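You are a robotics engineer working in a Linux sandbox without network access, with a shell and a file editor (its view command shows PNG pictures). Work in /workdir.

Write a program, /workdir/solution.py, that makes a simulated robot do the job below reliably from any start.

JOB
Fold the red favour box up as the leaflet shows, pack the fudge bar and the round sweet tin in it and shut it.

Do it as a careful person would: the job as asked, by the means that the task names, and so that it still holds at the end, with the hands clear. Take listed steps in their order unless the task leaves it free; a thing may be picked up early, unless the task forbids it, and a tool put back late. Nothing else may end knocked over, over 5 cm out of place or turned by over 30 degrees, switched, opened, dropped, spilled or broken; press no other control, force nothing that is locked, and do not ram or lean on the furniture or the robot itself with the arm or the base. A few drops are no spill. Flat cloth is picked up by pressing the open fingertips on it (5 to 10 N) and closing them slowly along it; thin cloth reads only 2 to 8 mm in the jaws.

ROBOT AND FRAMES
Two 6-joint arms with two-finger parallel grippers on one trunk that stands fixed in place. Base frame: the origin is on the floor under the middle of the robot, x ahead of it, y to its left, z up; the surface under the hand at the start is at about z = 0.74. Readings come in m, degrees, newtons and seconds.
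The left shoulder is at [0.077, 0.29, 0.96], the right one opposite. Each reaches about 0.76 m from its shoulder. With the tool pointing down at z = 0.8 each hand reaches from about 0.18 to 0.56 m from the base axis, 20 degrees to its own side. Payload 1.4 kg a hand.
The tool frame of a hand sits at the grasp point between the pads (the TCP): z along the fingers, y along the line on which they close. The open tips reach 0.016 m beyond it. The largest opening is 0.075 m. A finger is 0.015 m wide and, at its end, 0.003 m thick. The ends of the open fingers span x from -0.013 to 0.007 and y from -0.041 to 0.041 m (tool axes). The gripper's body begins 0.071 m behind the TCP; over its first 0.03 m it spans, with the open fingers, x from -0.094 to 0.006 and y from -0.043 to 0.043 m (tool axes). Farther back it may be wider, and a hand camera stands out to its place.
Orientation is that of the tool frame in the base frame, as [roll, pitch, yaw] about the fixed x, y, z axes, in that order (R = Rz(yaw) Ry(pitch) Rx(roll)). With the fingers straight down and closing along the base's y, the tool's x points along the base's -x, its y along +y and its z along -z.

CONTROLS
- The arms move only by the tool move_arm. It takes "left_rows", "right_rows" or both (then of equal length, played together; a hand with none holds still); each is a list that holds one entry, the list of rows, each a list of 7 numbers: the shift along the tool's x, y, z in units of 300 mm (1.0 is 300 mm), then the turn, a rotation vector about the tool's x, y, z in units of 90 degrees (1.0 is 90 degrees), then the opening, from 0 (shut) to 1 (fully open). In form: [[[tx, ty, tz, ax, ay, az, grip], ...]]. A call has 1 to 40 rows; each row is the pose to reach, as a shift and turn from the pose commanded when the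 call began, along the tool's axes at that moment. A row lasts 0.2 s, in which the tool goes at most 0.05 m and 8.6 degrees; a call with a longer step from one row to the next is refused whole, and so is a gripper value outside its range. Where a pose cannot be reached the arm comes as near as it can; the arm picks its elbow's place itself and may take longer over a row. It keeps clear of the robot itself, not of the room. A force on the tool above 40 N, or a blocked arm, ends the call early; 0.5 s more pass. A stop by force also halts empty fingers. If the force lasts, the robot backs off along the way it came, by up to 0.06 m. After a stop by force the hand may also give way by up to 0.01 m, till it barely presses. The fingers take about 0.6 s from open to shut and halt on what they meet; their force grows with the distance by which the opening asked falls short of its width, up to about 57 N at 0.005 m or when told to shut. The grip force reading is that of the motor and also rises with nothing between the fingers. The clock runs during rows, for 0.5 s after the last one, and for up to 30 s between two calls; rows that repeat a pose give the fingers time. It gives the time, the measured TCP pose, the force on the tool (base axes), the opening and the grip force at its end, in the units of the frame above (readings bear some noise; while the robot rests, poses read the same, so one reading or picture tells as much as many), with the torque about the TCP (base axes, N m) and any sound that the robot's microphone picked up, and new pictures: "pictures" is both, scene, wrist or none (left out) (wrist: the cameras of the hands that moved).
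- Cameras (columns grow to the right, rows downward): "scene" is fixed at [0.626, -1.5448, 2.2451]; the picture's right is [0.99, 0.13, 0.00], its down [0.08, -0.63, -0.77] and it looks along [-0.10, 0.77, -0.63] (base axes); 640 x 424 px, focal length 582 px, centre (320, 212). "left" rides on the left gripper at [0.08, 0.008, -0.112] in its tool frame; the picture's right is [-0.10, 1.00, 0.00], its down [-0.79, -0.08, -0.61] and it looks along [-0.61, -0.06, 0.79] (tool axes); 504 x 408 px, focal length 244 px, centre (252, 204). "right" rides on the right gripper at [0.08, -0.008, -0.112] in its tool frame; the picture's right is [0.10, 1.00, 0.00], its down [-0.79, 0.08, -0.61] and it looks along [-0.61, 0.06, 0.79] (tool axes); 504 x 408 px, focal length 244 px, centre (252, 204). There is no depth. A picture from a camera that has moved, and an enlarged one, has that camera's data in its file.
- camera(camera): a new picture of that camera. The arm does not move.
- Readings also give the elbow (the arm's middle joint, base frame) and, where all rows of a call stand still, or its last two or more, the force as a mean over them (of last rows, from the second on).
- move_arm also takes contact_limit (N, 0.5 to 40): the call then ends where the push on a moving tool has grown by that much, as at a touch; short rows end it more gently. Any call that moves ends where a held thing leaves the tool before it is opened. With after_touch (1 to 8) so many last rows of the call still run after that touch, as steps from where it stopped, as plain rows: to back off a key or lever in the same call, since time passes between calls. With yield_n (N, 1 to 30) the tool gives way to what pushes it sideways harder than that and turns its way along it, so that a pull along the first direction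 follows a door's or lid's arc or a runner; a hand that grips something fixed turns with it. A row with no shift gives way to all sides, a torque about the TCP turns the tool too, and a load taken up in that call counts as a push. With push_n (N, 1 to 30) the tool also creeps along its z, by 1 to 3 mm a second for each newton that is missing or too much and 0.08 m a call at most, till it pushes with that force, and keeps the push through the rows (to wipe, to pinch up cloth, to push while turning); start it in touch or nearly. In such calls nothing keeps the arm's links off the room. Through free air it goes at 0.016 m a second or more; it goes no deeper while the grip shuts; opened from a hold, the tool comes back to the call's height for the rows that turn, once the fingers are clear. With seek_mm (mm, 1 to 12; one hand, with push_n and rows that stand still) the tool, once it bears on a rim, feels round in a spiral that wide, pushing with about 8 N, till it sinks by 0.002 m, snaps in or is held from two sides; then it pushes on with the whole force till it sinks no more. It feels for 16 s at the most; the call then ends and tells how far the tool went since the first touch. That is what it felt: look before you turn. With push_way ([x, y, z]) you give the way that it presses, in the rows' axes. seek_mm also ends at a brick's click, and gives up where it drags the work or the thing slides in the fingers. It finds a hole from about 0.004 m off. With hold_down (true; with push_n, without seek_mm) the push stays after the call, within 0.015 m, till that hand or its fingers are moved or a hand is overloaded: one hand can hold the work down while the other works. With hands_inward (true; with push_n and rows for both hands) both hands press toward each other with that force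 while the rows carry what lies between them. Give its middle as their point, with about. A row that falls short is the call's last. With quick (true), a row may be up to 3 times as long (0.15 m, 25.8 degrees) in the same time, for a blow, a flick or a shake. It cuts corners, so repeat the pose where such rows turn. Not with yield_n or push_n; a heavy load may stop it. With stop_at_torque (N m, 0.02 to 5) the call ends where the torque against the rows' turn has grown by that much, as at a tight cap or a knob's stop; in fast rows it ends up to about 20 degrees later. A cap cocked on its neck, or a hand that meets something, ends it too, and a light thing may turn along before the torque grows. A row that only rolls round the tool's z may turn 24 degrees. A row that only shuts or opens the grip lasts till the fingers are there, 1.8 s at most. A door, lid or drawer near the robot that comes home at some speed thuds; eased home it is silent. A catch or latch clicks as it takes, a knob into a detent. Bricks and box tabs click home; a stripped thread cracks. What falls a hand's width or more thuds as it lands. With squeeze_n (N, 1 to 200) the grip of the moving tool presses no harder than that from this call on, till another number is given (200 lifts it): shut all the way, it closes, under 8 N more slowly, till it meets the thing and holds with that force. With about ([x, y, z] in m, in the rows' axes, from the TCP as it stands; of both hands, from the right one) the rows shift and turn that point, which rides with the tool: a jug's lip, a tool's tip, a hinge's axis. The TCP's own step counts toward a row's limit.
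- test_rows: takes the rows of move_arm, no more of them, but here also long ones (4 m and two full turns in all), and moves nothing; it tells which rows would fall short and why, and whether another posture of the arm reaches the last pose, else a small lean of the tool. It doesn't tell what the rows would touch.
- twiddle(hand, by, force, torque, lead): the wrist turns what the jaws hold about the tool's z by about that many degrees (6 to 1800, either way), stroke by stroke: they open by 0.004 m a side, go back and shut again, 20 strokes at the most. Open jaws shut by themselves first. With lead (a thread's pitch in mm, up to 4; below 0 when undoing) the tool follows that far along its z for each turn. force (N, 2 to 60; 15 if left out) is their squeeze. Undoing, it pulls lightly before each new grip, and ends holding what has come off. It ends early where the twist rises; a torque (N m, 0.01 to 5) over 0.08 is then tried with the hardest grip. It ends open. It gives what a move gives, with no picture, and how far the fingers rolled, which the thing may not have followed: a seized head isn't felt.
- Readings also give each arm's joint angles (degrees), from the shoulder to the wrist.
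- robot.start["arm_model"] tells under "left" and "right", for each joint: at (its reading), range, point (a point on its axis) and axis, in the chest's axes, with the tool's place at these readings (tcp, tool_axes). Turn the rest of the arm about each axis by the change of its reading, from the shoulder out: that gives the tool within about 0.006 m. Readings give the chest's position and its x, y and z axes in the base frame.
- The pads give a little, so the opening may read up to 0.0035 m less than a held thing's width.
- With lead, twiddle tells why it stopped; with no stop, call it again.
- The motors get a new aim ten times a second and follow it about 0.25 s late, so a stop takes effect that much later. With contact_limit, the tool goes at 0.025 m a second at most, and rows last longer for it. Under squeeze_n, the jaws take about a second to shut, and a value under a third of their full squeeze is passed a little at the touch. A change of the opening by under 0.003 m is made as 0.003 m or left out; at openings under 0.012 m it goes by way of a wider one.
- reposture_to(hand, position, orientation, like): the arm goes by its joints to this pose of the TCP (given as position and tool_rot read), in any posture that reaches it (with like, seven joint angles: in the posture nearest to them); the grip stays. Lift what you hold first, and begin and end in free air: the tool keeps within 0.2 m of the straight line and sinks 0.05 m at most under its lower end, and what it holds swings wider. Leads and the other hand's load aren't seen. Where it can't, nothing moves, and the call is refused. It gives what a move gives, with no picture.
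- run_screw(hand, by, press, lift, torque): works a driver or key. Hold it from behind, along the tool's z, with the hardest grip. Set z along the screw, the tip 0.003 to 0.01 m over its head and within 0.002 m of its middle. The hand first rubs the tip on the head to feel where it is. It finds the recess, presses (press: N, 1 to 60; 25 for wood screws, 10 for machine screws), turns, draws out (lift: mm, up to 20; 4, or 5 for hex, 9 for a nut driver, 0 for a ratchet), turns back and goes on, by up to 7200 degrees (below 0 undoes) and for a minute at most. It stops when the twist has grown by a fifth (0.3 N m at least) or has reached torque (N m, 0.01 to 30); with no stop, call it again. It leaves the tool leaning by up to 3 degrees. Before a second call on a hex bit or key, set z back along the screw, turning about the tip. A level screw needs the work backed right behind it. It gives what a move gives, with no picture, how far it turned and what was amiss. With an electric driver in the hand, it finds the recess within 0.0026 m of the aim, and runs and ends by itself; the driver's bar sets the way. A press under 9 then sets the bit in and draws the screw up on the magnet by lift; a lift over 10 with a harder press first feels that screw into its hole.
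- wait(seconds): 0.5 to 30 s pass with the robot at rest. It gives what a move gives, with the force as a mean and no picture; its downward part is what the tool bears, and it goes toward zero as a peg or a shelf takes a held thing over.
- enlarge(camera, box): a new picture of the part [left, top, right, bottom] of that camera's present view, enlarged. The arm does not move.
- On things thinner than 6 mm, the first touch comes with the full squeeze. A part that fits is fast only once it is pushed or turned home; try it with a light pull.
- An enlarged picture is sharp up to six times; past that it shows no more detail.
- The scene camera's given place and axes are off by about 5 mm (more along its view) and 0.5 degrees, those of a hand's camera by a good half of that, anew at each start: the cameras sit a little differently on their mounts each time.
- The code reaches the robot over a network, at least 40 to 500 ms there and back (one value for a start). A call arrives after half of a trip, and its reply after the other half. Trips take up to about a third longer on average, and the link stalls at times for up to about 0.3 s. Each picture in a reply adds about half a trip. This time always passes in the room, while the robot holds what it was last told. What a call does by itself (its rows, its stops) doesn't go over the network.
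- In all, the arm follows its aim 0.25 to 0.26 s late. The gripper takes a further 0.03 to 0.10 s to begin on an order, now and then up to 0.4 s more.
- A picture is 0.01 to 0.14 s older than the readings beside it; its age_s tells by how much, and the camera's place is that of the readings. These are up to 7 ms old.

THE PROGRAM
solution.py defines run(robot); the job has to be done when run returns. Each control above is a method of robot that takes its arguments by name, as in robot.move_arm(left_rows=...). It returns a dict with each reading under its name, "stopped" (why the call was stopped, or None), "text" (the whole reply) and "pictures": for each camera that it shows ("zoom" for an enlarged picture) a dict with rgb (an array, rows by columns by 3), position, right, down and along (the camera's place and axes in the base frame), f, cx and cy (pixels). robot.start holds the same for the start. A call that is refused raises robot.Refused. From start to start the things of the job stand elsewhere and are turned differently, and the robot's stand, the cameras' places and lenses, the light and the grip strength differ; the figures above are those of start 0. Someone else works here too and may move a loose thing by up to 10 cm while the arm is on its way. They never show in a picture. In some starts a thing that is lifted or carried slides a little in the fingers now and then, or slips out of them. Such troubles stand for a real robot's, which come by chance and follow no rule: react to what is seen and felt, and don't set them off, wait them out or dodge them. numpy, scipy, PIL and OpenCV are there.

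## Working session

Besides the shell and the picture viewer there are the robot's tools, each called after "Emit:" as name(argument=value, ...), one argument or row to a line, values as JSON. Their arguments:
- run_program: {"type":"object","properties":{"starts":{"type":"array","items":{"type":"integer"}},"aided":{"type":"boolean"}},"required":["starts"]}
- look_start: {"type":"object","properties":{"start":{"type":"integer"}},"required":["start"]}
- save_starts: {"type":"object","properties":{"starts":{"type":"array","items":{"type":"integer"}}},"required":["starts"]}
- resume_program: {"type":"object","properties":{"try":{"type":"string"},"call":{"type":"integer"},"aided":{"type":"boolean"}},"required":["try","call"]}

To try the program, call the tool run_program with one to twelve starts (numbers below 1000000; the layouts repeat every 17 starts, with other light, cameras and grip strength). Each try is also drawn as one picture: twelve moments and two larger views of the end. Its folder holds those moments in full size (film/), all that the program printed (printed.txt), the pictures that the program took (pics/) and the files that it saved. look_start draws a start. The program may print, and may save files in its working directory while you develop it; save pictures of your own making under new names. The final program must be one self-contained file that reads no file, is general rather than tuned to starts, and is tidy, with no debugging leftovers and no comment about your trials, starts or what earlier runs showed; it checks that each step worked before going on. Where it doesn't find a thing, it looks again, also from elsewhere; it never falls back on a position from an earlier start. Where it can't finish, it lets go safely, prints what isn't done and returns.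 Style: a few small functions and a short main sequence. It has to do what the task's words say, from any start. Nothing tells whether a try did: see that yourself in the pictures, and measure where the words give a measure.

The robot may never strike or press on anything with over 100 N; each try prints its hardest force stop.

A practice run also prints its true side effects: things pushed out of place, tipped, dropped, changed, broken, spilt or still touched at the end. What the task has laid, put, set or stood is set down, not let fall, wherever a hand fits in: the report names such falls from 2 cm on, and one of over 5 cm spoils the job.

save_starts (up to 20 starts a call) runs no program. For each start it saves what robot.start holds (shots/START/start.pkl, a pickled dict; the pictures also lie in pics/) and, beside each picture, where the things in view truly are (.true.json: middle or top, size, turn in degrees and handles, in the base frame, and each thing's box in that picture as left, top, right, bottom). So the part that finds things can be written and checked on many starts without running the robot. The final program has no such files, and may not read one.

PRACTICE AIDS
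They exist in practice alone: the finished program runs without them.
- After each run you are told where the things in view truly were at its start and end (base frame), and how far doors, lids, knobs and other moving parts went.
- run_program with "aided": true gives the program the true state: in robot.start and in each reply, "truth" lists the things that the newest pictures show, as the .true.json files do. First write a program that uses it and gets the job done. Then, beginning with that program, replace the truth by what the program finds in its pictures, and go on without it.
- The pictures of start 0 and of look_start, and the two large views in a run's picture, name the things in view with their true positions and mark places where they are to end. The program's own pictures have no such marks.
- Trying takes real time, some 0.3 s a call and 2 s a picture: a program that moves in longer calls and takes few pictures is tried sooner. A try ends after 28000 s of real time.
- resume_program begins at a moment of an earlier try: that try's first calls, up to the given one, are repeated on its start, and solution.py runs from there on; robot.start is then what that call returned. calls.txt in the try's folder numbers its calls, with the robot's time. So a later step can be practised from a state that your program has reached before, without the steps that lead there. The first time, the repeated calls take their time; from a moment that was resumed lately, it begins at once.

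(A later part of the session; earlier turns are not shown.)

Emit:
run_program(
  starts=[0,4,5,6,7,9,10,2],
  aided=true,
)

```text
start 0: the program ran to its end; ended at 1146 s after 672 calls; force stops 0; side effects: none; picture: runs/068_start0/film.png
truly, at the start (base frame, m): red favour box middle [0.265, 0.124, 0.741], turned -60.0 degrees; fudge bar middle [0.551, -0.088, 0.758], turned -94.0 degrees; red favour box inside top [0.269, 0.126, 0.743], turned -60.0 degrees; round sweet tin middle [0.655, -0.102, 0.759], turned -98.0 degrees; red favour box right inner wall middle [0.372, -0.059, 0.741], turned to 0.0 degrees (shut 90.0, open 0.0); red favour box right front ear middle [0.249, -0.042, 0.741], turned to -0.0 degrees (shut 90.0, open 0.0); red favour box right wall top middle [0.354, -0.029, 0.741], turned to 0.0 degrees (shut 90.0, open 0.0); red favour box right outer wall middle [0.336, 0.002, 0.741], turned to 0.0 degrees (shut 90.0, open 0.0); red favour box back wall middle [0.351, 0.174, 0.741], turned to -0.0 degrees (shut 90.0, open 0.0); red favour box right back ear middle [0.418, 0.057, 0.741], turned to 0.0 degrees (shut 90.0, open 0.0); red favour box front wall middle [0.18, 0.074, 0.741], turned to 0.0 degrees (shut 90.0, open 0.0); red favour box left back ear middle [0.282, 0.29, 0.741], turned to 0.0 degrees (shut 90.0, open 0.0); red favour box lid middle [0.435, 0.223, 0.741], turned to 0.0 degrees (shut 90.0, open 0.0); red favour box left outer wall middle [0.194, 0.246, 0.741], turned to 0.0 degrees (shut 90.0, open 0.0); red favour box right lid wing middle [0.497, 0.119, 0.741], turned to 0.0 degrees (shut 90.0, open 0.0); red favour box left lid wing middle [0.375, 0.328, 0.741], turned to 0.0 degrees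 (shut 90.0, open 0.0)
truly, at the end (base frame, m): red favour box left wall top middle [0.321, 0.216, 0.806], turned to 92.2 degrees (shut 90.0, open 0.0); red favour box left outer wall middle [0.319, 0.218, 0.774], turned to 89.6 degrees (shut 90.0, open 0.0); red favour box left lid wing middle [0.326, 0.21, 0.78], turned to 89.1 degrees (shut 90.0, open 0.0); red favour box left inner wall middle [0.324, 0.213, 0.774], turned to 87.2 degrees (shut 90.0, open 0.0); red favour box lid middle [0.389, 0.136, 0.804], turned to 90.9 degrees (shut 90.0, open 0.0); red favour box back wall middle [0.439, 0.178, 0.774], turned to 91.2 degrees (shut 90.0, open 0.0); red favour box right wall top middle [0.457, 0.055, 0.806], turned to 91.8 degrees (shut 90.0, open 0.0); red favour box front wall middle [0.338, 0.092, 0.774], turned to 89.2 degrees (shut 90.0, open 0.0); red favour box tuck flap middle [0.34, 0.094, 0.773], turned to 88.8 degrees (shut 90.0, open 0.0); red favour box right lid wing middle [0.452, 0.061, 0.78], turned to 89.1 degrees (shut 90.0, open 0.0); red favour box right outer wall middle [0.459, 0.053, 0.774], turned to 89.6 degrees (shut 90.0, open 0.0); red favour box right inner wall middle [0.455, 0.058, 0.774], turned to 87.6 degrees (shut 90.0, open 0.0); leaflet middle [0.622, 0.455, 0.873], turned -50.0 degrees; sweets parts board middle [0.603, -0.105, 0.744], turned -94.0 degrees
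truly, parts that move: red favour box right inner wall turns from 90 (shut) to 0 (open) degrees: 0 at the start, 0 to 110.4 on the way, 87.6 at the end; red favour box right front ear turns from 90 (shut) to 0 (open) degrees: -0 at the start, -2.2 to 90 on the way, 89.6 at the end; red favour box right wall top turns from 90 (shut) to 0 (open) degrees: 0 at the start, 0 to 94.1 on the way, 91.8 at the end; red favour box right outer wall turns from 90 (shut) to 0 (open) degrees: 0 at the start, -0.1 to 90.4 on the way, 89.6 at the end; red favour box back wall turns from 90 (shut) to 0 (open) degrees: -0 at the start, -0 to 121.2 on the way, 91.2 at the end; red favour box right back ear turns from 90 (shut) to 0 (open) degrees: 0 at the start, 0 to 110.5 on the way, 89.6 at the end; red favour box front wall turns from 90 (shut) to 0 (open) degrees: 0 at the start, 0 to 136.1 on the way, 89.2 at the end; red favour box left back ear turns from 90 (shut) to 0 (open) degrees: 0 at the start, 0 to 89.8 on the way, 89.6 at the end

start 4: the program ran to its end; ended at 269 s after 165 calls; force stops 0; side effects: favour front is still touched; picture: runs/068_start4/film.png
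truly, at the start (base frame, m): red favour box middle [0.262, 0.148, 0.741], turned -34.0 degrees; fudge bar middle [0.612, -0.092, 0.758], turned -109.0 degrees; red favour box inside top [0.265, 0.151, 0.743], turned -34.0 degrees; round sweet tin middle [0.708, -0.133, 0.759], turned -113.0 degrees; red favour box back wall middle [0.318, 0.23, 0.741], turned to -0.0 degrees (shut 90.0, open 0.0); red favour box front wall middle [0.207, 0.066, 0.741], turned to 0.0 degrees (shut 90.0, open 0.0); red favour box right outer wall middle [0.379, 0.068, 0.741], turned to 0.0 degrees (shut 90.0, open 0.0); red favour box right back ear middle [0.429, 0.153, 0.741], turned to 0.0 degrees (shut 90.0, open 0.0); red favour box left outer wall middle [0.146, 0.227, 0.741], turned to 0.0 degrees (shut 90.0, open 0.0); red favour box left back ear middle [0.206, 0.305, 0.741], turned to 0.0 degrees (shut 90.0, open 0.0); red favour box lid middle [0.373, 0.31, 0.741], turned to -0.0 degrees (shut 90.0, open 0.0); red favour box right wall top middle [0.409, 0.048, 0.741], turned to 0.0 degrees (shut 90.0, open 0.0); red favour box right front ear middle [0.319, -0.009, 0.741], turned to -0.0 degrees (shut 90.0, open 0.0); red favour box left wall top middle [0.116, 0.247, 0.741], turned to 0.0 degrees (shut 90.0, open 0.0); red favour box left front ear middle [0.096, 0.143, 0.741], turned to -0.0 degrees (shut 90.0, open 0.0); red favour box right lid wing middle [0.474, 0.243, 0.741], turned to 0.0 degrees (shut 90.0, open 0.0)
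truly, at the end (base frame, m): red favour box middle [0.375, 0.166, 0.742], turned -23.0 degrees; fudge bar middle [0.612, -0.092, 0.758], turned -109.0 degrees; red favour box inside top [0.376, 0.17, 0.743], turned -23.0 degrees; round sweet tin middle [0.708, -0.133, 0.759], turned -113.0 degrees; red favour box front wall middle [0.344, 0.093, 0.772], turned to 66.9 degrees (shut 90.0, open 0.0); red favour box right front ear middle [0.468, 0.04, 0.771], turned to -0.1 degrees (shut 90.0, open 0.0); red favour box right outer wall middle [0.504, 0.11, 0.742], turned to 0.2 degrees (shut 90.0, open 0.0); red favour box right wall top middle [0.537, 0.096, 0.742], turned to 0.1 degrees (shut 90.0, open 0.0); red favour box right inner wall middle [0.57, 0.083, 0.742], turned to 0.2 degrees (shut 90.0, open 0.0); red favour box left front ear middle [0.22, 0.146, 0.771], turned to -0.1 degrees (shut 90.0, open 0.0); red favour box right back ear middle [0.537, 0.203, 0.742], turned to 0.5 degrees (shut 90.0, open 0.0); red favour box back wall middle [0.414, 0.257, 0.741], turned to 0.1 degrees (shut 90.0, open 0.0); red favour box left outer wall middle [0.245, 0.221, 0.742], turned to 0.0 degrees (shut 90.0, open 0.0); red favour box left wall top middle [0.212, 0.235, 0.742], turned to 0.0 degrees (shut 90.0, open 0.0); red favour box left back ear middle [0.289, 0.309, 0.742], turned to 0.2 degrees (shut 90.0, open 0.0); red favour box right lid wing middle [0.564, 0.3, 0.742], turned to 0.9 degrees (shut 90.0, open 0.0)
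truly, parts that move: red favour box back wall turns from 90 (shut) to 0 (open) degrees: -0 at the start, -0.1 to 1.4 on the way, 0.1 at the end; red favour box front wall turns from 90 (shut) to 0 (open) degrees: 0 at the start, 0 to 66.9 on the way, 66.9 at the end; red favour box right outer wall turns from 90 (shut) to 0 (open) degrees: 0 at the start, -0.2 to 0.4 on the way, 0.2 at the end; red favour box right back ear turns from 90 (shut) to 0 (open) degrees: 0 at the start, 0 to 1.2 on the way, 0.5 at the end; red favour box left outer wall turns from 90 (shut) to 0 (open) degrees: 0 at the start, -0.2 to 0.4 on the way, 0 at the end; red favour box left back ear turns from 90 (shut) to 0 (open) degrees: 0 at the start, 0 to 0.2 on the way, 0.2 at the end; red favour box lid turns from 90 (shut) to 0 (open) degrees: -0 at the start, -0 to 0.2 on the way, 0 at the end; red favour box right wall top turns from 90 (shut) to 0 (open) degrees: 0 at the start, -0.1 to 0.3 on the way, 0.1 at the end

start 5: the program ran to its end; ended at 884 s after 441 calls; force stops 2, the hardest at 42 N; side effects: favour front is still touched; picture: runs/068_start5/film.png
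truly, at the start (base frame, m): red favour box middle [0.261, 0.248, 0.741], turned -32.0 degrees; fudge bar middle [0.459, -0.063, 0.758], turned -174.0 degrees; red favour box inside top [0.263, 0.252, 0.743], turned -32.0 degrees; round sweet tin middle [0.463, -0.168, 0.759], turned -178.0 degrees; red favour box back wall middle [0.313, 0.333, 0.741], turned to -0.0 degrees (shut 90.0, open 0.0); red favour box right outer wall middle [0.381, 0.174, 0.741], turned to 0.0 degrees (shut 90.0, open 0.0); red favour box right back ear middle [0.427, 0.26, 0.741], turned to 0.0 degrees (shut 90.0, open 0.0); red favour box front wall middle [0.209, 0.164, 0.741], turned to 0.0 degrees (shut 90.0, open 0.0); red favour box right wall top middle [0.411, 0.155, 0.741], turned to 0.0 degrees (shut 90.0, open 0.0); red favour box right front ear middle [0.324, 0.094, 0.741], turned to -0.0 degrees (shut 90.0, open 0.0); red favour box right inner wall middle [0.441, 0.136, 0.741], turned to 0.0 degrees (shut 90.0, open 0.0); red favour box lid middle [0.364, 0.415, 0.741], turned to 0.0 degrees (shut 90.0, open 0.0); red favour box left outer wall middle [0.141, 0.323, 0.741], turned to 0.0 degrees (shut 90.0, open 0.0); red favour box left back ear middle [0.198, 0.402, 0.741], turned to 0.0 degrees (shut 90.0, open 0.0); red favour box right lid wing middle [0.468, 0.352, 0.741], turned to 0.0 degrees (shut 90.0, open 0.0); water jug middle [0.425, -0.665, 0.865], turned 135.0 degrees
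truly, at the end (base frame, m): red favour box middle [0.334, 0.16, 0.742], turned -95.0 degrees; fudge bar middle [0.463, -0.065, 0.758], turned -175.0 degrees; round sweet tin middle [0.465, -0.17, 0.759], turned -179.0 degrees; red favour box right wall top middle [0.319, -0.008, 0.772], turned to 39.3 degrees (shut 90.0, open 0.0); red favour box right inner wall middle [0.321, 0.012, 0.799], turned to 68.4 degrees (shut 90.0, open 0.0); red favour box left front ear middle [0.298, 0.275, 0.779], turned to 78.3 degrees (shut 90.0, open 0.0); red favour box front wall middle [0.26, 0.167, 0.773], turned to 76.1 degrees (shut 90.0, open 0.0); red favour box right outer wall middle [0.322, 0.023, 0.755], turned to 25.1 degrees (shut 90.0, open 0.0); red favour box right back ear middle [0.383, 0.047, 0.784], turned to 83.0 degrees (shut 90.0, open 0.0); red favour box right front ear middle [0.28, 0.057, 0.779], turned to 85.8 degrees (shut 90.0, open 0.0); red favour box left outer wall middle [0.346, 0.301, 0.742], turned to 0.8 degrees (shut 90.0, open 0.0); red favour box left wall top middle [0.349, 0.336, 0.743], turned to 1.2 degrees (shut 90.0, open 0.0); red favour box left back ear middle [0.402, 0.263, 0.784], turned to 84.4 degrees (shut 90.0, open 0.0); red favour box right lid wing middle [0.464, 0.027, 0.85], turned to -1.3 degrees (shut 90.0, open 0.0); sweets parts board middle [0.464, -0.115, 0.744], turned -179.0 degrees; red favour box left inner wall middle [0.352, 0.372, 0.744], turned to 1.2 degrees (shut 90.0, open 0.0)
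truly, parts that move: red favour box back wall turns from 90 (shut) to 0 (open) degrees: -0 at the start, -0.2 to 121.7 on the way, 56.4 at the end; red favour box right outer wall turns from 90 (shut) to 0 (open) degrees: 0 at the start, -0.1 to 90.1 on the way, 25.1 at the end; red favour box right back ear turns from 90 (shut) to 0 (open) degrees: 0 at the start, 0 to 108.5 on the way, 83 at the end; red favour box front wall turns from 90 (shut) to 0 (open) degrees: 0 at the start, 0 to 136.2 on the way, 76.1 at the end; red favour box right wall top turns from 90 (shut) to 0 (open) degrees: 0 at the start, -0.1 to 75.4 on the way, 39.3 at the end; red favour box right front ear turns from 90 (shut) to 0 (open) degrees: -0 at the start, -2.3 to 92.6 on the way, 85.8 at the end; red favour box right inner wall turns from 90 (shut) to 0 (open) degrees: 0 at the start, -0.1 to 114.9 on the way, 68.4 at the end; red favour box lid turns from 90 (shut) to 0 (open) degrees: 0 at the start, -1.5 to 7.7 on the way, -0.7 at the end

start 6: the program ran to its end; ended at 906 s after 506 calls; force stops 0; side effects: none; picture: runs/068_start6/film.png
truly, at the start (base frame, m): red favour box middle [0.387, 0.187, 0.741], turned -58.0 degrees; fudge bar middle [0.384, -0.223, 0.758], turned -86.0 degrees; red favour box inside top [0.39, 0.189, 0.743], turned -58.0 degrees; round sweet tin middle [0.489, -0.223, 0.759], turned -90.0 degrees; shredded paper tuft middle [0.328, -0.666, 0.983], turned -60.0 degrees; left small pail handle middle [0.347, -0.708, 0.929], turned to -0.0 degrees (shut 0.0, open 266.0); shredded paper tuft middle [0.249, -0.711, 0.983], turned -60.0 degrees; floral foam block middle [0.312, -0.728, 0.912], turned -60.0 degrees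; small tin pail middle [0.312, -0.728, 0.925], turned -60.0 degrees; shredded paper tuft middle [0.374, -0.745, 0.983], turned -60.0 degrees; shredded paper tuft middle [0.295, -0.79, 0.983], turned -60.0 degrees; red favour box front wall middle [0.304, 0.134, 0.741], turned to 0.0 degrees (shut 90.0, open 0.0); red favour box left front ear middle [0.232, 0.249, 0.741], turned to -0.0 degrees (shut 90.0, open 0.0); red favour box left outer wall middle [0.311, 0.306, 0.741], turned to 0.0 degrees (shut 90.0, open 0.0); red favour box left wall top middle [0.292, 0.336, 0.741], turned to 0.0 degrees (shut 90.0, open 0.0); red favour box right front ear middle [0.377, 0.021, 0.741], turned to -0.0 degrees (shut 90.0, open 0.0)
truly, at the end (base frame, m): red favour box left wall top middle [0.3, 0.209, 0.806], turned to 92.4 degrees (shut 90.0, open 0.0); red favour box left lid wing middle [0.305, 0.203, 0.78], turned to 89.1 degrees (shut 90.0, open 0.0); red favour box left outer wall middle [0.298, 0.212, 0.774], turned to 89.6 degrees (shut 90.0, open 0.0); red favour box left inner wall middle [0.303, 0.206, 0.774], turned to 87.0 degrees (shut 90.0, open 0.0); red favour box lid middle [0.369, 0.129, 0.804], turned to 90.9 degrees (shut 90.0, open 0.0); sweets parts board middle [0.434, -0.223, 0.744], turned -90.0 degrees; red favour box back wall middle [0.419, 0.172, 0.774], turned to 91.2 degrees (shut 90.0, open 0.0); red favour box right wall top middle [0.437, 0.049, 0.806], turned to 92.3 degrees (shut 90.0, open 0.0); red favour box front wall middle [0.318, 0.086, 0.774], turned to 89.2 degrees (shut 90.0, open 0.0); red favour box right lid wing middle [0.432, 0.055, 0.78], turned to 89.1 degrees (shut 90.0, open 0.0); red favour box right outer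 wall middle [0.439, 0.047, 0.774], turned to 89.6 degrees (shut 90.0, open 0.0); red favour box right inner wall middle [0.435, 0.052, 0.774], turned to 87.1 degrees (shut 90.0, open 0.0)
truly, parts that move: left small pail handle turns from 0 (shut) to 266 (open) degrees: -0 at the start, -0 to -0 on the way, -0 at the end; red favour box front wall turns from 90 (shut) to 0 (open) degrees: 0 at the start, 0 to 135.9 on the way, 89.2 at the end; red favour box left front ear turns from 90 (shut) to 0 (open) degrees: -0 at the start, -2 to 90 on the way, 89.6 at the end; red favour box left outer wall turns from 90 (shut) to 0 (open) degrees: 0 at the start, 0 to 90.4 on the way, 89.6 at the end; red favour box left wall top turns from 90 (shut) to 0 (open) degrees: 0 at the start, 0 to 94.8 on the way, 92.4 at the end; red favour box right front ear turns from 90 (shut) to 0 (open) degrees: -0 at the start, -2 to 90.1 on the way, 89.6 at the end; red favour box left inner wall turns from 90 (shut) to 0 (open) degrees: 0 at the start, 0 to 110.4 on the way, 87 at the end; red favour box left back ear turns from 90 (shut) to 0 (open) degrees: 0 at the start, 0 to 90 on the way, 89.6 at the end

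start 7: the program ran to its end; ended at 993 s after 530 calls; force stops 2, the hardest at 46 N; side effects: none; picture: runs/068_start7/film.png
truly, at the start (base frame, m): red favour box middle [0.28, 0.199, 0.741], turned -78.0 degrees; fudge bar middle [0.629, -0.1, 0.758], turned 38.0 degrees; red favour box inside top [0.284, 0.2, 0.743], turned -78.0 degrees; round sweet tin middle [0.571, -0.013, 0.759], turned 34.0 degrees; red favour box left back ear middle [0.347, 0.352, 0.741], turned to 0.0 degrees (shut 90.0, open 0.0); red favour box back wall middle [0.377, 0.22, 0.741], turned to -0.0 degrees (shut 90.0, open 0.0); red favour box left outer wall middle [0.25, 0.337, 0.741], turned to 0.0 degrees (shut 90.0, open 0.0); red favour box left wall top middle [0.242, 0.372, 0.741], turned to 0.0 degrees (shut 90.0, open 0.0); red favour box left lid wing middle [0.447, 0.36, 0.741], turned to 0.0 degrees (shut 90.0, open 0.0); red favour box lid middle [0.472, 0.241, 0.741], turned to 0.0 degrees (shut 90.0, open 0.0); red favour box left inner wall middle [0.235, 0.407, 0.741], turned to 0.0 degrees (shut 90.0, open 0.0); red favour box left front ear middle [0.156, 0.31, 0.741], turned to -0.0 degrees (shut 90.0, open 0.0); red favour box front wall middle [0.183, 0.178, 0.741], turned to 0.0 degrees (shut 90.0, open 0.0); red favour box right back ear middle [0.404, 0.088, 0.741], turned to 0.0 degrees (shut 90.0, open 0.0); red favour box right outer wall middle [0.31, 0.062, 0.741], turned to 0.0 degrees (shut 90.0, open 0.0); red favour box tuck flap middle [0.563, 0.261, 0.741], turned to -0.0 degrees (shut 90.0, open 0.0)
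truly, at the end (base frame, m): red favour box left wall top middle [0.317, 0.217, 0.806], turned to 92.5 degrees (shut 90.0, open 0.0); red favour box left outer wall middle [0.315, 0.219, 0.774], turned to 89.6 degrees (shut 90.0, open 0.0); red favour box left lid wing middle [0.322, 0.21, 0.78], turned to 89.1 degrees (shut 90.0, open 0.0); red favour box left inner wall middle [0.319, 0.214, 0.774], turned to 86.9 degrees (shut 90.0, open 0.0); red favour box lid middle [0.384, 0.135, 0.804], turned to 90.9 degrees (shut 90.0, open 0.0); red favour box back wall middle [0.435, 0.177, 0.774], turned to 91.2 degrees (shut 90.0, open 0.0); red favour box right wall top middle [0.45, 0.054, 0.806], turned to 92.3 degrees (shut 90.0, open 0.0); red favour box tuck flap middle [0.334, 0.095, 0.773], turned to 88.8 degrees (shut 90.0, open 0.0); red favour box front wall middle [0.332, 0.093, 0.774], turned to 89.2 degrees (shut 90.0, open 0.0); red favour box right lid wing middle [0.445, 0.06, 0.78], turned to 89.1 degrees (shut 90.0, open 0.0); red favour box right outer wall middle [0.452, 0.051, 0.774], turned to 89.6 degrees (shut 90.0, open 0.0); red favour box right inner wall middle [0.448, 0.057, 0.774], turned to 87.1 degrees (shut 90.0, open 0.0); leaflet middle [0.594, 0.549, 0.873], turned -47.0 degrees; sweets parts board middle [0.601, -0.059, 0.744], turned 34.0 degrees
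truly, parts that move: red favour box left back ear turns from 90 (shut) to 0 (open) degrees: 0 at the start, 0 to 89.9 on the way, 89.6 at the end; red favour box back wall turns from 90 (shut) to 0 (open) degrees: -0 at the start, -0.1 to 122.8 on the way, 91.2 at the end; red favour box left outer wall turns from 90 (shut) to 0 (open) degrees: 0 at the start, 0 to 90.3 on the way, 89.6 at the end; red favour box left wall top turns from 90 (shut) to 0 (open) degrees: 0 at the start, 0 to 98.2 on the way, 92.5 at the end; red favour box left lid wing turns from 90 (shut) to 0 (open) degrees: 0 at the start, -1.5 to 89.1 on the way, 89.1 at the end; red favour box lid turns from 90 (shut) to 0 (open) degrees: 0 at the start, -2 to 90.9 on the way, 90.9 at the end; red favour box left inner wall turns from 90 (shut) to 0 (open) degrees: 0 at the start, 0 to 110 on the way, 86.9 at the end; red favour box left front ear turns from 90 (shut) to 0 (open) degrees: -0 at the start, -2.2 to 89.9 on the way, 89.6 at the end

start 9: the program ran to its end; ended at 941 s after 478 calls; force stops 0; side effects: none; picture: runs/068_start9/film.png
truly, at the start (base frame, m): red favour box middle [0.395, 0.23, 0.741], turned -80.0 degrees; fudge bar middle [0.452, -0.164, 0.758], turned -131.0 degrees; red favour box inside top [0.399, 0.23, 0.743], turned -80.0 degrees; round sweet tin middle [0.526, -0.239, 0.759], turned -135.0 degrees; shredded paper tuft middle [0.378, -0.616, 0.983], turned -60.0 degrees; shredded paper tuft middle [0.299, -0.661, 0.983], turned -60.0 degrees; left small pail handle middle [0.397, -0.658, 0.929], turned to -0.0 degrees (shut 0.0, open 266.0); small tin pail middle [0.362, -0.678, 0.925], turned -60.0 degrees; red favour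 box front wall middle [0.298, 0.213, 0.741], turned to 0.0 degrees (shut 90.0, open 0.0); red favour box right front ear middle [0.322, 0.08, 0.741], turned to -0.0 degrees (shut 90.0, open 0.0); red favour box right outer wall middle [0.419, 0.091, 0.741], turned to 0.0 degrees (shut 90.0, open 0.0); red favour box left front ear middle [0.276, 0.346, 0.741], turned to -0.0 degrees (shut 90.0, open 0.0); red favour box right wall top middle [0.425, 0.055, 0.741], turned to 0.0 degrees (shut 90.0, open 0.0); red favour box left outer wall middle [0.372, 0.369, 0.741], turned to 0.0 degrees (shut 90.0, open 0.0); red favour box right inner wall middle [0.431, 0.02, 0.741], turned to 0.0 degrees (shut 90.0, open 0.0); red favour box back wall middle [0.493, 0.246, 0.741], turned to -0.0 degrees (shut 90.0, open 0.0)
truly, at the end (base frame, m): red favour box left wall top middle [0.325, 0.212, 0.806], turned to 92.5 degrees (shut 90.0, open 0.0); red favour box left outer wall middle [0.322, 0.215, 0.774], turned to 89.6 degrees (shut 90.0, open 0.0); red favour box left lid wing middle [0.329, 0.206, 0.78], turned to 89.1 degrees (shut 90.0, open 0.0); red favour box left inner wall middle [0.327, 0.209, 0.774], turned to 86.8 degrees (shut 90.0, open 0.0); red favour box lid middle [0.393, 0.133, 0.804], turned to 90.9 degrees (shut 90.0, open 0.0); sweets parts board middle [0.487, -0.2, 0.744], turned -135.0 degrees; red favour box back wall middle [0.443, 0.175, 0.774], turned to 91.2 degrees (shut 90.0, open 0.0); red favour box right wall top middle [0.462, 0.053, 0.806], turned to 91.1 degrees (shut 90.0, open 0.0); red favour box front wall middle [0.343, 0.089, 0.774], turned to 89.2 degrees (shut 90.0, open 0.0); red favour box tuck flap middle [0.345, 0.091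, 0.773], turned to 88.8 degrees (shut 90.0, open 0.0); red favour box right lid wing middle [0.457, 0.059, 0.78], turned to 89.1 degrees (shut 90.0, open 0.0); red favour box right outer wall middle [0.464, 0.05, 0.774], turned to 89.6 degrees (shut 90.0, open 0.0); red favour box right inner wall middle [0.46, 0.056, 0.774], turned to 88.3 degrees (shut 90.0, open 0.0)
truly, parts that move: left small pail handle turns from 0 (shut) to 266 (open) degrees: -0 at the start, -0 to -0 on the way, -0 at the end; red favour box front wall turns from 90 (shut) to 0 (open) degrees: 0 at the start, 0 to 135.6 on the way, 89.2 at the end; red favour box right front ear turns from 90 (shut) to 0 (open) degrees: -0 at the start, -1.6 to 90.4 on the way, 89.6 at the end; red favour box right outer wall turns from 90 (shut) to 0 (open) degrees: 0 at the start, -0.1 to 90.4 on the way, 89.6 at the end; red favour box left front ear turns from 90 (shut) to 0 (open) degrees: -0 at the start, -1.6 to 89.9 on the way, 89.6 at the end; red favour box right wall top turns from 90 (shut) to 0 (open) degrees: 0 at the start, -0.1 to 98.1 on the way, 91.1 at the end; red favour box left outer wall turns from 90 (shut) to 0 (open) degrees: 0 at the start, 0 to 90.3 on the way, 89.6 at the end; red favour box right inner wall turns from 90 (shut) to 0 (open) degrees: 0 at the start, -0.1 to 111.2 on the way, 88.3 at the end

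start 10: the program ran to its end; ended at 916 s after 499 calls; force stops 1, the hardest at 40 N; side effects: none; picture: runs/068_start10/film.png
truly, at the start (base frame, m): red favour box middle [0.265, 0.15, 0.741], turned -37.0 degrees; fudge bar middle [0.592, -0.046, 0.758], turned -151.0 degrees; red favour box inside top [0.267, 0.153, 0.743], turned -37.0 degrees; round sweet tin middle [0.637, -0.141, 0.759], turned -155.0 degrees; red favour box back wall middle [0.324, 0.229, 0.741], turned to -0.0 degrees (shut 90.0, open 0.0); red favour box right outer wall middle [0.377, 0.065, 0.741], turned to 0.0 degrees (shut 90.0, open 0.0); red favour box front wall middle [0.205, 0.071, 0.741], turned to 0.0 degrees (shut 90.0, open 0.0); red favour box right back ear middle [0.431, 0.147, 0.741], turned to 0.0 degrees (shut 90.0, open 0.0); red favour box right front ear middle [0.314, -0.009, 0.741], turned to -0.0 degrees (shut 90.0, open 0.0); red favour box right wall top middle [0.406, 0.044, 0.741], turned to 0.0 degrees (shut 90.0, open 0.0); red favour box right inner wall middle [0.434, 0.022, 0.741], turned to 0.0 degrees (shut 90.0, open 0.0); red favour box left outer wall middle [0.152, 0.234, 0.741], turned to 0.0 degrees (shut 90.0, open 0.0); red favour box lid middle [0.383, 0.307, 0.741], turned to 0.0 degrees (shut 90.0, open 0.0); red favour box left back ear middle [0.215, 0.309, 0.741], turned to 0.0 degrees (shut 90.0, open 0.0); red favour box left front ear middle [0.098, 0.152, 0.741], turned to -0.0 degrees (shut 90.0, open 0.0); red favour box right lid wing middle [0.48, 0.235, 0.741], turned to 0.0 degrees (shut 90.0, open 0.0)
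truly, at the end (base frame, m): red favour box left wall top middle [0.332, 0.204, 0.806], turned to 92.5 degrees (shut 90.0, open 0.0); red favour box left outer wall middle [0.33, 0.206, 0.774], turned to 89.6 degrees (shut 90.0, open 0.0); red favour box left lid wing middle [0.337, 0.197, 0.78], turned to 89.1 degrees (shut 90.0, open 0.0); red favour box left inner wall middle [0.335, 0.201, 0.774], turned to 86.9 degrees (shut 90.0, open 0.0); red favour box lid middle [0.4, 0.123, 0.804], turned to 90.9 degrees (shut 90.0, open 0.0); red favour box back wall middle [0.45, 0.165, 0.774], turned to 91.2 degrees (shut 90.0, open 0.0); red favour box right wall top middle [0.468, 0.043, 0.807], turned to 80.7 degrees (shut 90.0, open 0.0); red favour box tuck flap middle [0.351, 0.082, 0.773], turned to 88.8 degrees (shut 90.0, open 0.0); red favour box front wall middle [0.349, 0.08, 0.774], turned to 89.2 degrees (shut 90.0, open 0.0); red favour box right lid wing middle [0.462, 0.048, 0.78], turned to 89.1 degrees (shut 90.0, open 0.0); red favour box right outer wall middle [0.47, 0.04, 0.774], turned to 89.6 degrees (shut 90.0, open 0.0); red favour box right inner wall middle [0.465, 0.045, 0.776], turned to 98.6 degrees (shut 90.0, open 0.0); leaflet middle [0.588, 0.464, 0.873], turned -41.0 degrees; sweets parts board middle [0.614, -0.091, 0.744], turned -155.0 degrees
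truly, parts that move: red favour box back wall turns from 90 (shut) to 0 (open) degrees: -0 at the start, -0.1 to 122.4 on the way, 91.2 at the end; red favour box right outer wall turns from 90 (shut) to 0 (open) degrees: 0 at the start, -0.1 to 90.3 on the way, 89.6 at the end; red favour box front wall turns from 90 (shut) to 0 (open) degrees: 0 at the start, 0 to 137.5 on the way, 89.2 at the end; red favour box right back ear turns from 90 (shut) to 0 (open) degrees: 0 at the start, 0 to 89.9 on the way, 89.6 at the end; red favour box right front ear turns from 90 (shut) to 0 (open) degrees: -0 at the start, -4.1 to 89.9 on the way, 89.6 at the end; red favour box right wall top turns from 90 (shut) to 0 (open) degrees: 0 at the start, -0.1 to 81.4 on the way, 80.7 at the end; red favour box right inner wall turns from 90 (shut) to 0 (open) degrees: 0 at the start, 0 to 112.5 on the way, 98.6 at the end; red favour box left outer wall turns from 90 (shut) to 0 (open) degrees: 0 at the start, 0 to 90.4 on the way, 89.6 at the end

start 2: the program ran to its end; ended at 1093 s after 589 calls; force stops 0; side effects: none; picture: runs/068_start2/film.png
truly, at the start (base frame, m): red favour box middle [0.269, 0.249, 0.741], turned -28.0 degrees; fudge bar middle [0.633, 0.028, 0.758], turned 137.0 degrees; red favour box inside top [0.271, 0.252, 0.743], turned -28.0 degrees; round sweet tin middle [0.556, -0.043, 0.759], turned 133.0 degrees; red favour box back wall middle [0.316, 0.336, 0.741], turned to -0.0 degrees (shut 90.0, open 0.0); red favour box lid middle [0.363, 0.421, 0.741], turned to 0.0 degrees (shut 90.0, open 0.0); red favour box right back ear middle [0.434, 0.27, 0.741], turned to 0.0 degrees (shut 90.0, open 0.0); red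 favour box left back ear middle [0.197, 0.399, 0.741], turned to 0.0 degrees (shut 90.0, open 0.0); red favour box right lid wing middle [0.47, 0.365, 0.741], turned to 0.0 degrees (shut 90.0, open 0.0); red favour box left lid wing middle [0.257, 0.48, 0.741], turned to 0.0 degrees (shut 90.0, open 0.0); red favour box right outer wall middle [0.393, 0.181, 0.741], turned to 0.0 degrees (shut 90.0, open 0.0); red favour box left outer wall middle [0.145, 0.316, 0.741], turned to 0.0 degrees (shut 90.0, open 0.0); red favour box tuck flap middle [0.407, 0.504, 0.741], turned to -0.0 degrees (shut 90.0, open 0.0); red favour box right wall top middle [0.424, 0.164, 0.741], turned to 0.0 degrees (shut 90.0, open 0.0); red favour box front wall middle [0.222, 0.162, 0.741], turned to 0.0 degrees (shut 90.0, open 0.0); red favour box left wall top middle [0.113, 0.333, 0.741], turned to 0.0 degrees (shut 90.0, open 0.0)
truly, at the end (base frame, m): red favour box left wall top middle [0.31, 0.212, 0.806], turned to 92.6 degrees (shut 90.0, open 0.0); red favour box left lid wing middle [0.315, 0.205, 0.78], turned to 89.1 degrees (shut 90.0, open 0.0); red favour box left outer wall middle [0.308, 0.214, 0.774], turned to 89.6 degrees (shut 90.0, open 0.0); red favour box left inner wall middle [0.312, 0.209, 0.774], turned to 86.8 degrees (shut 90.0, open 0.0); red favour box lid middle [0.378, 0.131, 0.804], turned to 90.9 degrees (shut 90.0, open 0.0); red favour box back wall middle [0.428, 0.174, 0.774], turned to 91.2 degrees (shut 90.0, open 0.0); red favour box right wall top middle [0.445, 0.051, 0.807], turned to 85.1 degrees (shut 90.0, open 0.0); red favour box right lid wing middle [0.44, 0.056, 0.78], turned to 89.1 degrees (shut 90.0, open 0.0); red favour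 box front wall middle [0.326, 0.088, 0.774], turned to 89.2 degrees (shut 90.0, open 0.0); red favour box right outer wall middle [0.448, 0.048, 0.774], turned to 89.6 degrees (shut 90.0, open 0.0); red favour box tuck flap middle [0.329, 0.09, 0.773], turned to 88.8 degrees (shut 90.0, open 0.0); red favour box right inner wall middle [0.443, 0.054, 0.775], turned to 94.2 degrees (shut 90.0, open 0.0); sweets parts board middle [0.601, -0.008, 0.744], turned 132.0 degrees; leaflet middle [0.612, 0.619, 0.873], turned -42.0 degrees
truly, parts that move: red favour box back wall turns from 90 (shut) to 0 (open) degrees: -0 at the start, -0.1 to 122 on the way, 91.2 at the end; red favour box lid turns from 90 (shut) to 0 (open) degrees: 0 at the start, -1.9 to 90.9 on the way, 90.9 at the end; red favour box right back ear turns from 90 (shut) to 0 (open) degrees: 0 at the start, 0 to 169.7 on the way, 89.6 at the end; red favour box left back ear turns from 90 (shut) to 0 (open) degrees: 0 at the start, 0 to 90 on the way, 89.6 at the end; red favour box right lid wing turns from 90 (shut) to 0 (open) degrees: 0 at the start, -1.4 to 89.1 on the way, 89.1 at the end; red favour box left lid wing turns from 90 (shut) to 0 (open) degrees: 0 at the start, -1.5 to 89.1 on the way, 89.1 at the end; red favour box right outer wall turns from 90 (shut) to 0 (open) degrees: 0 at the start, -0.1 to 90.3 on the way, 89.6 at the end; red favour box left outer wall turns from 90 (shut) to 0 (open) degrees: 0 at the start, -0.5 to 90.4 on the way, 89.6 at the end
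```

```bash
cd /workdir/dev; ./brief 068
```

```text
== start0: sur45 2x[box does not follow the] front275 back329 ears376 sr429 sl468 wl494 [right lid wing is not folded far enough] wr556 tuck566 get566 toD584 p1610 p2637 shut668 end672 
== start10: sur46 front124 back178 ears225 271 3 (right): at 40 N  sr282 sl320 wl347 wr383 tuck393 get393 toD411 p1438 p2464 shut495 end499 
== start2: sur46 front124 back178 ears226 sr277 sl317 wl344 wr380 tuck390 [fudge bar is not in the] get420 toD437 p1484 [fudge bar is not in the] p2554 shut585 end589 
== start4: sur45 2x[left has not got the front wall] [left cannot reach its work] [left has not got the front wall] ! FAILED: the left has not got the front wall 
== start5: sur45 [left has not got the front wall] front141 back203 ears258 304 2 (right): at 40 N  [tabs of the right inner wall have not clicked home] 333 11 (left): at 42 N  [left was stopped on its way] [tabs of the right inner wall have not clicked home] [right outer wall is not folded far enough] ! FAILED: the right outer wall is not folded far enough 
== start6: sur45 front115 back161 ears208 sr262 sl301 wl327 wr363 tuck373 get373 toD391 p1419 436 heard: thud [sweet tin is not in the] p2471 shut502 end506 
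== start7: sur45 51 12 (left): at 40 N  [left was stopped on its way] front151 back213 ears259 sr310 341 3 (left): at 46 N  sl350 wl376 wr412 tuck422 get422 toD440 p1467 p2493 shut526 end530 
== start9: sur45 front116 back162 ears208 sr258 sl298 wl324 wr360 tuck370 get370 toD388 p1416 p2442 shut474 end478 
```

```bash
cd /workdir/dev; ls; wc -l src/*.py
```

```text
base.py
brief
bw.py
dbg.py
ed.py
exp.py
ge.py
go.py
gs.py
harness.py
kin.py
last.sh
lay.py
ld.py
logs
mv.py
old
ov.py
pc.py
pl.py
plr.py
py
rect.py
rm.py
rooms.pkl
sim.py
src
t.py
t2.py
tr.py
tun.py
two
util.py
v1.py
vt.py
way.py
  240 src/a_geom.py
  281 src/b_vision.py
  298 src/c_motion.py
  145 src/d_room.py
  196 src/e_rig.py
  234 src/f_handling.py
  346 src/g_folding.py
  163 src/h_main.py
 1903 total
```

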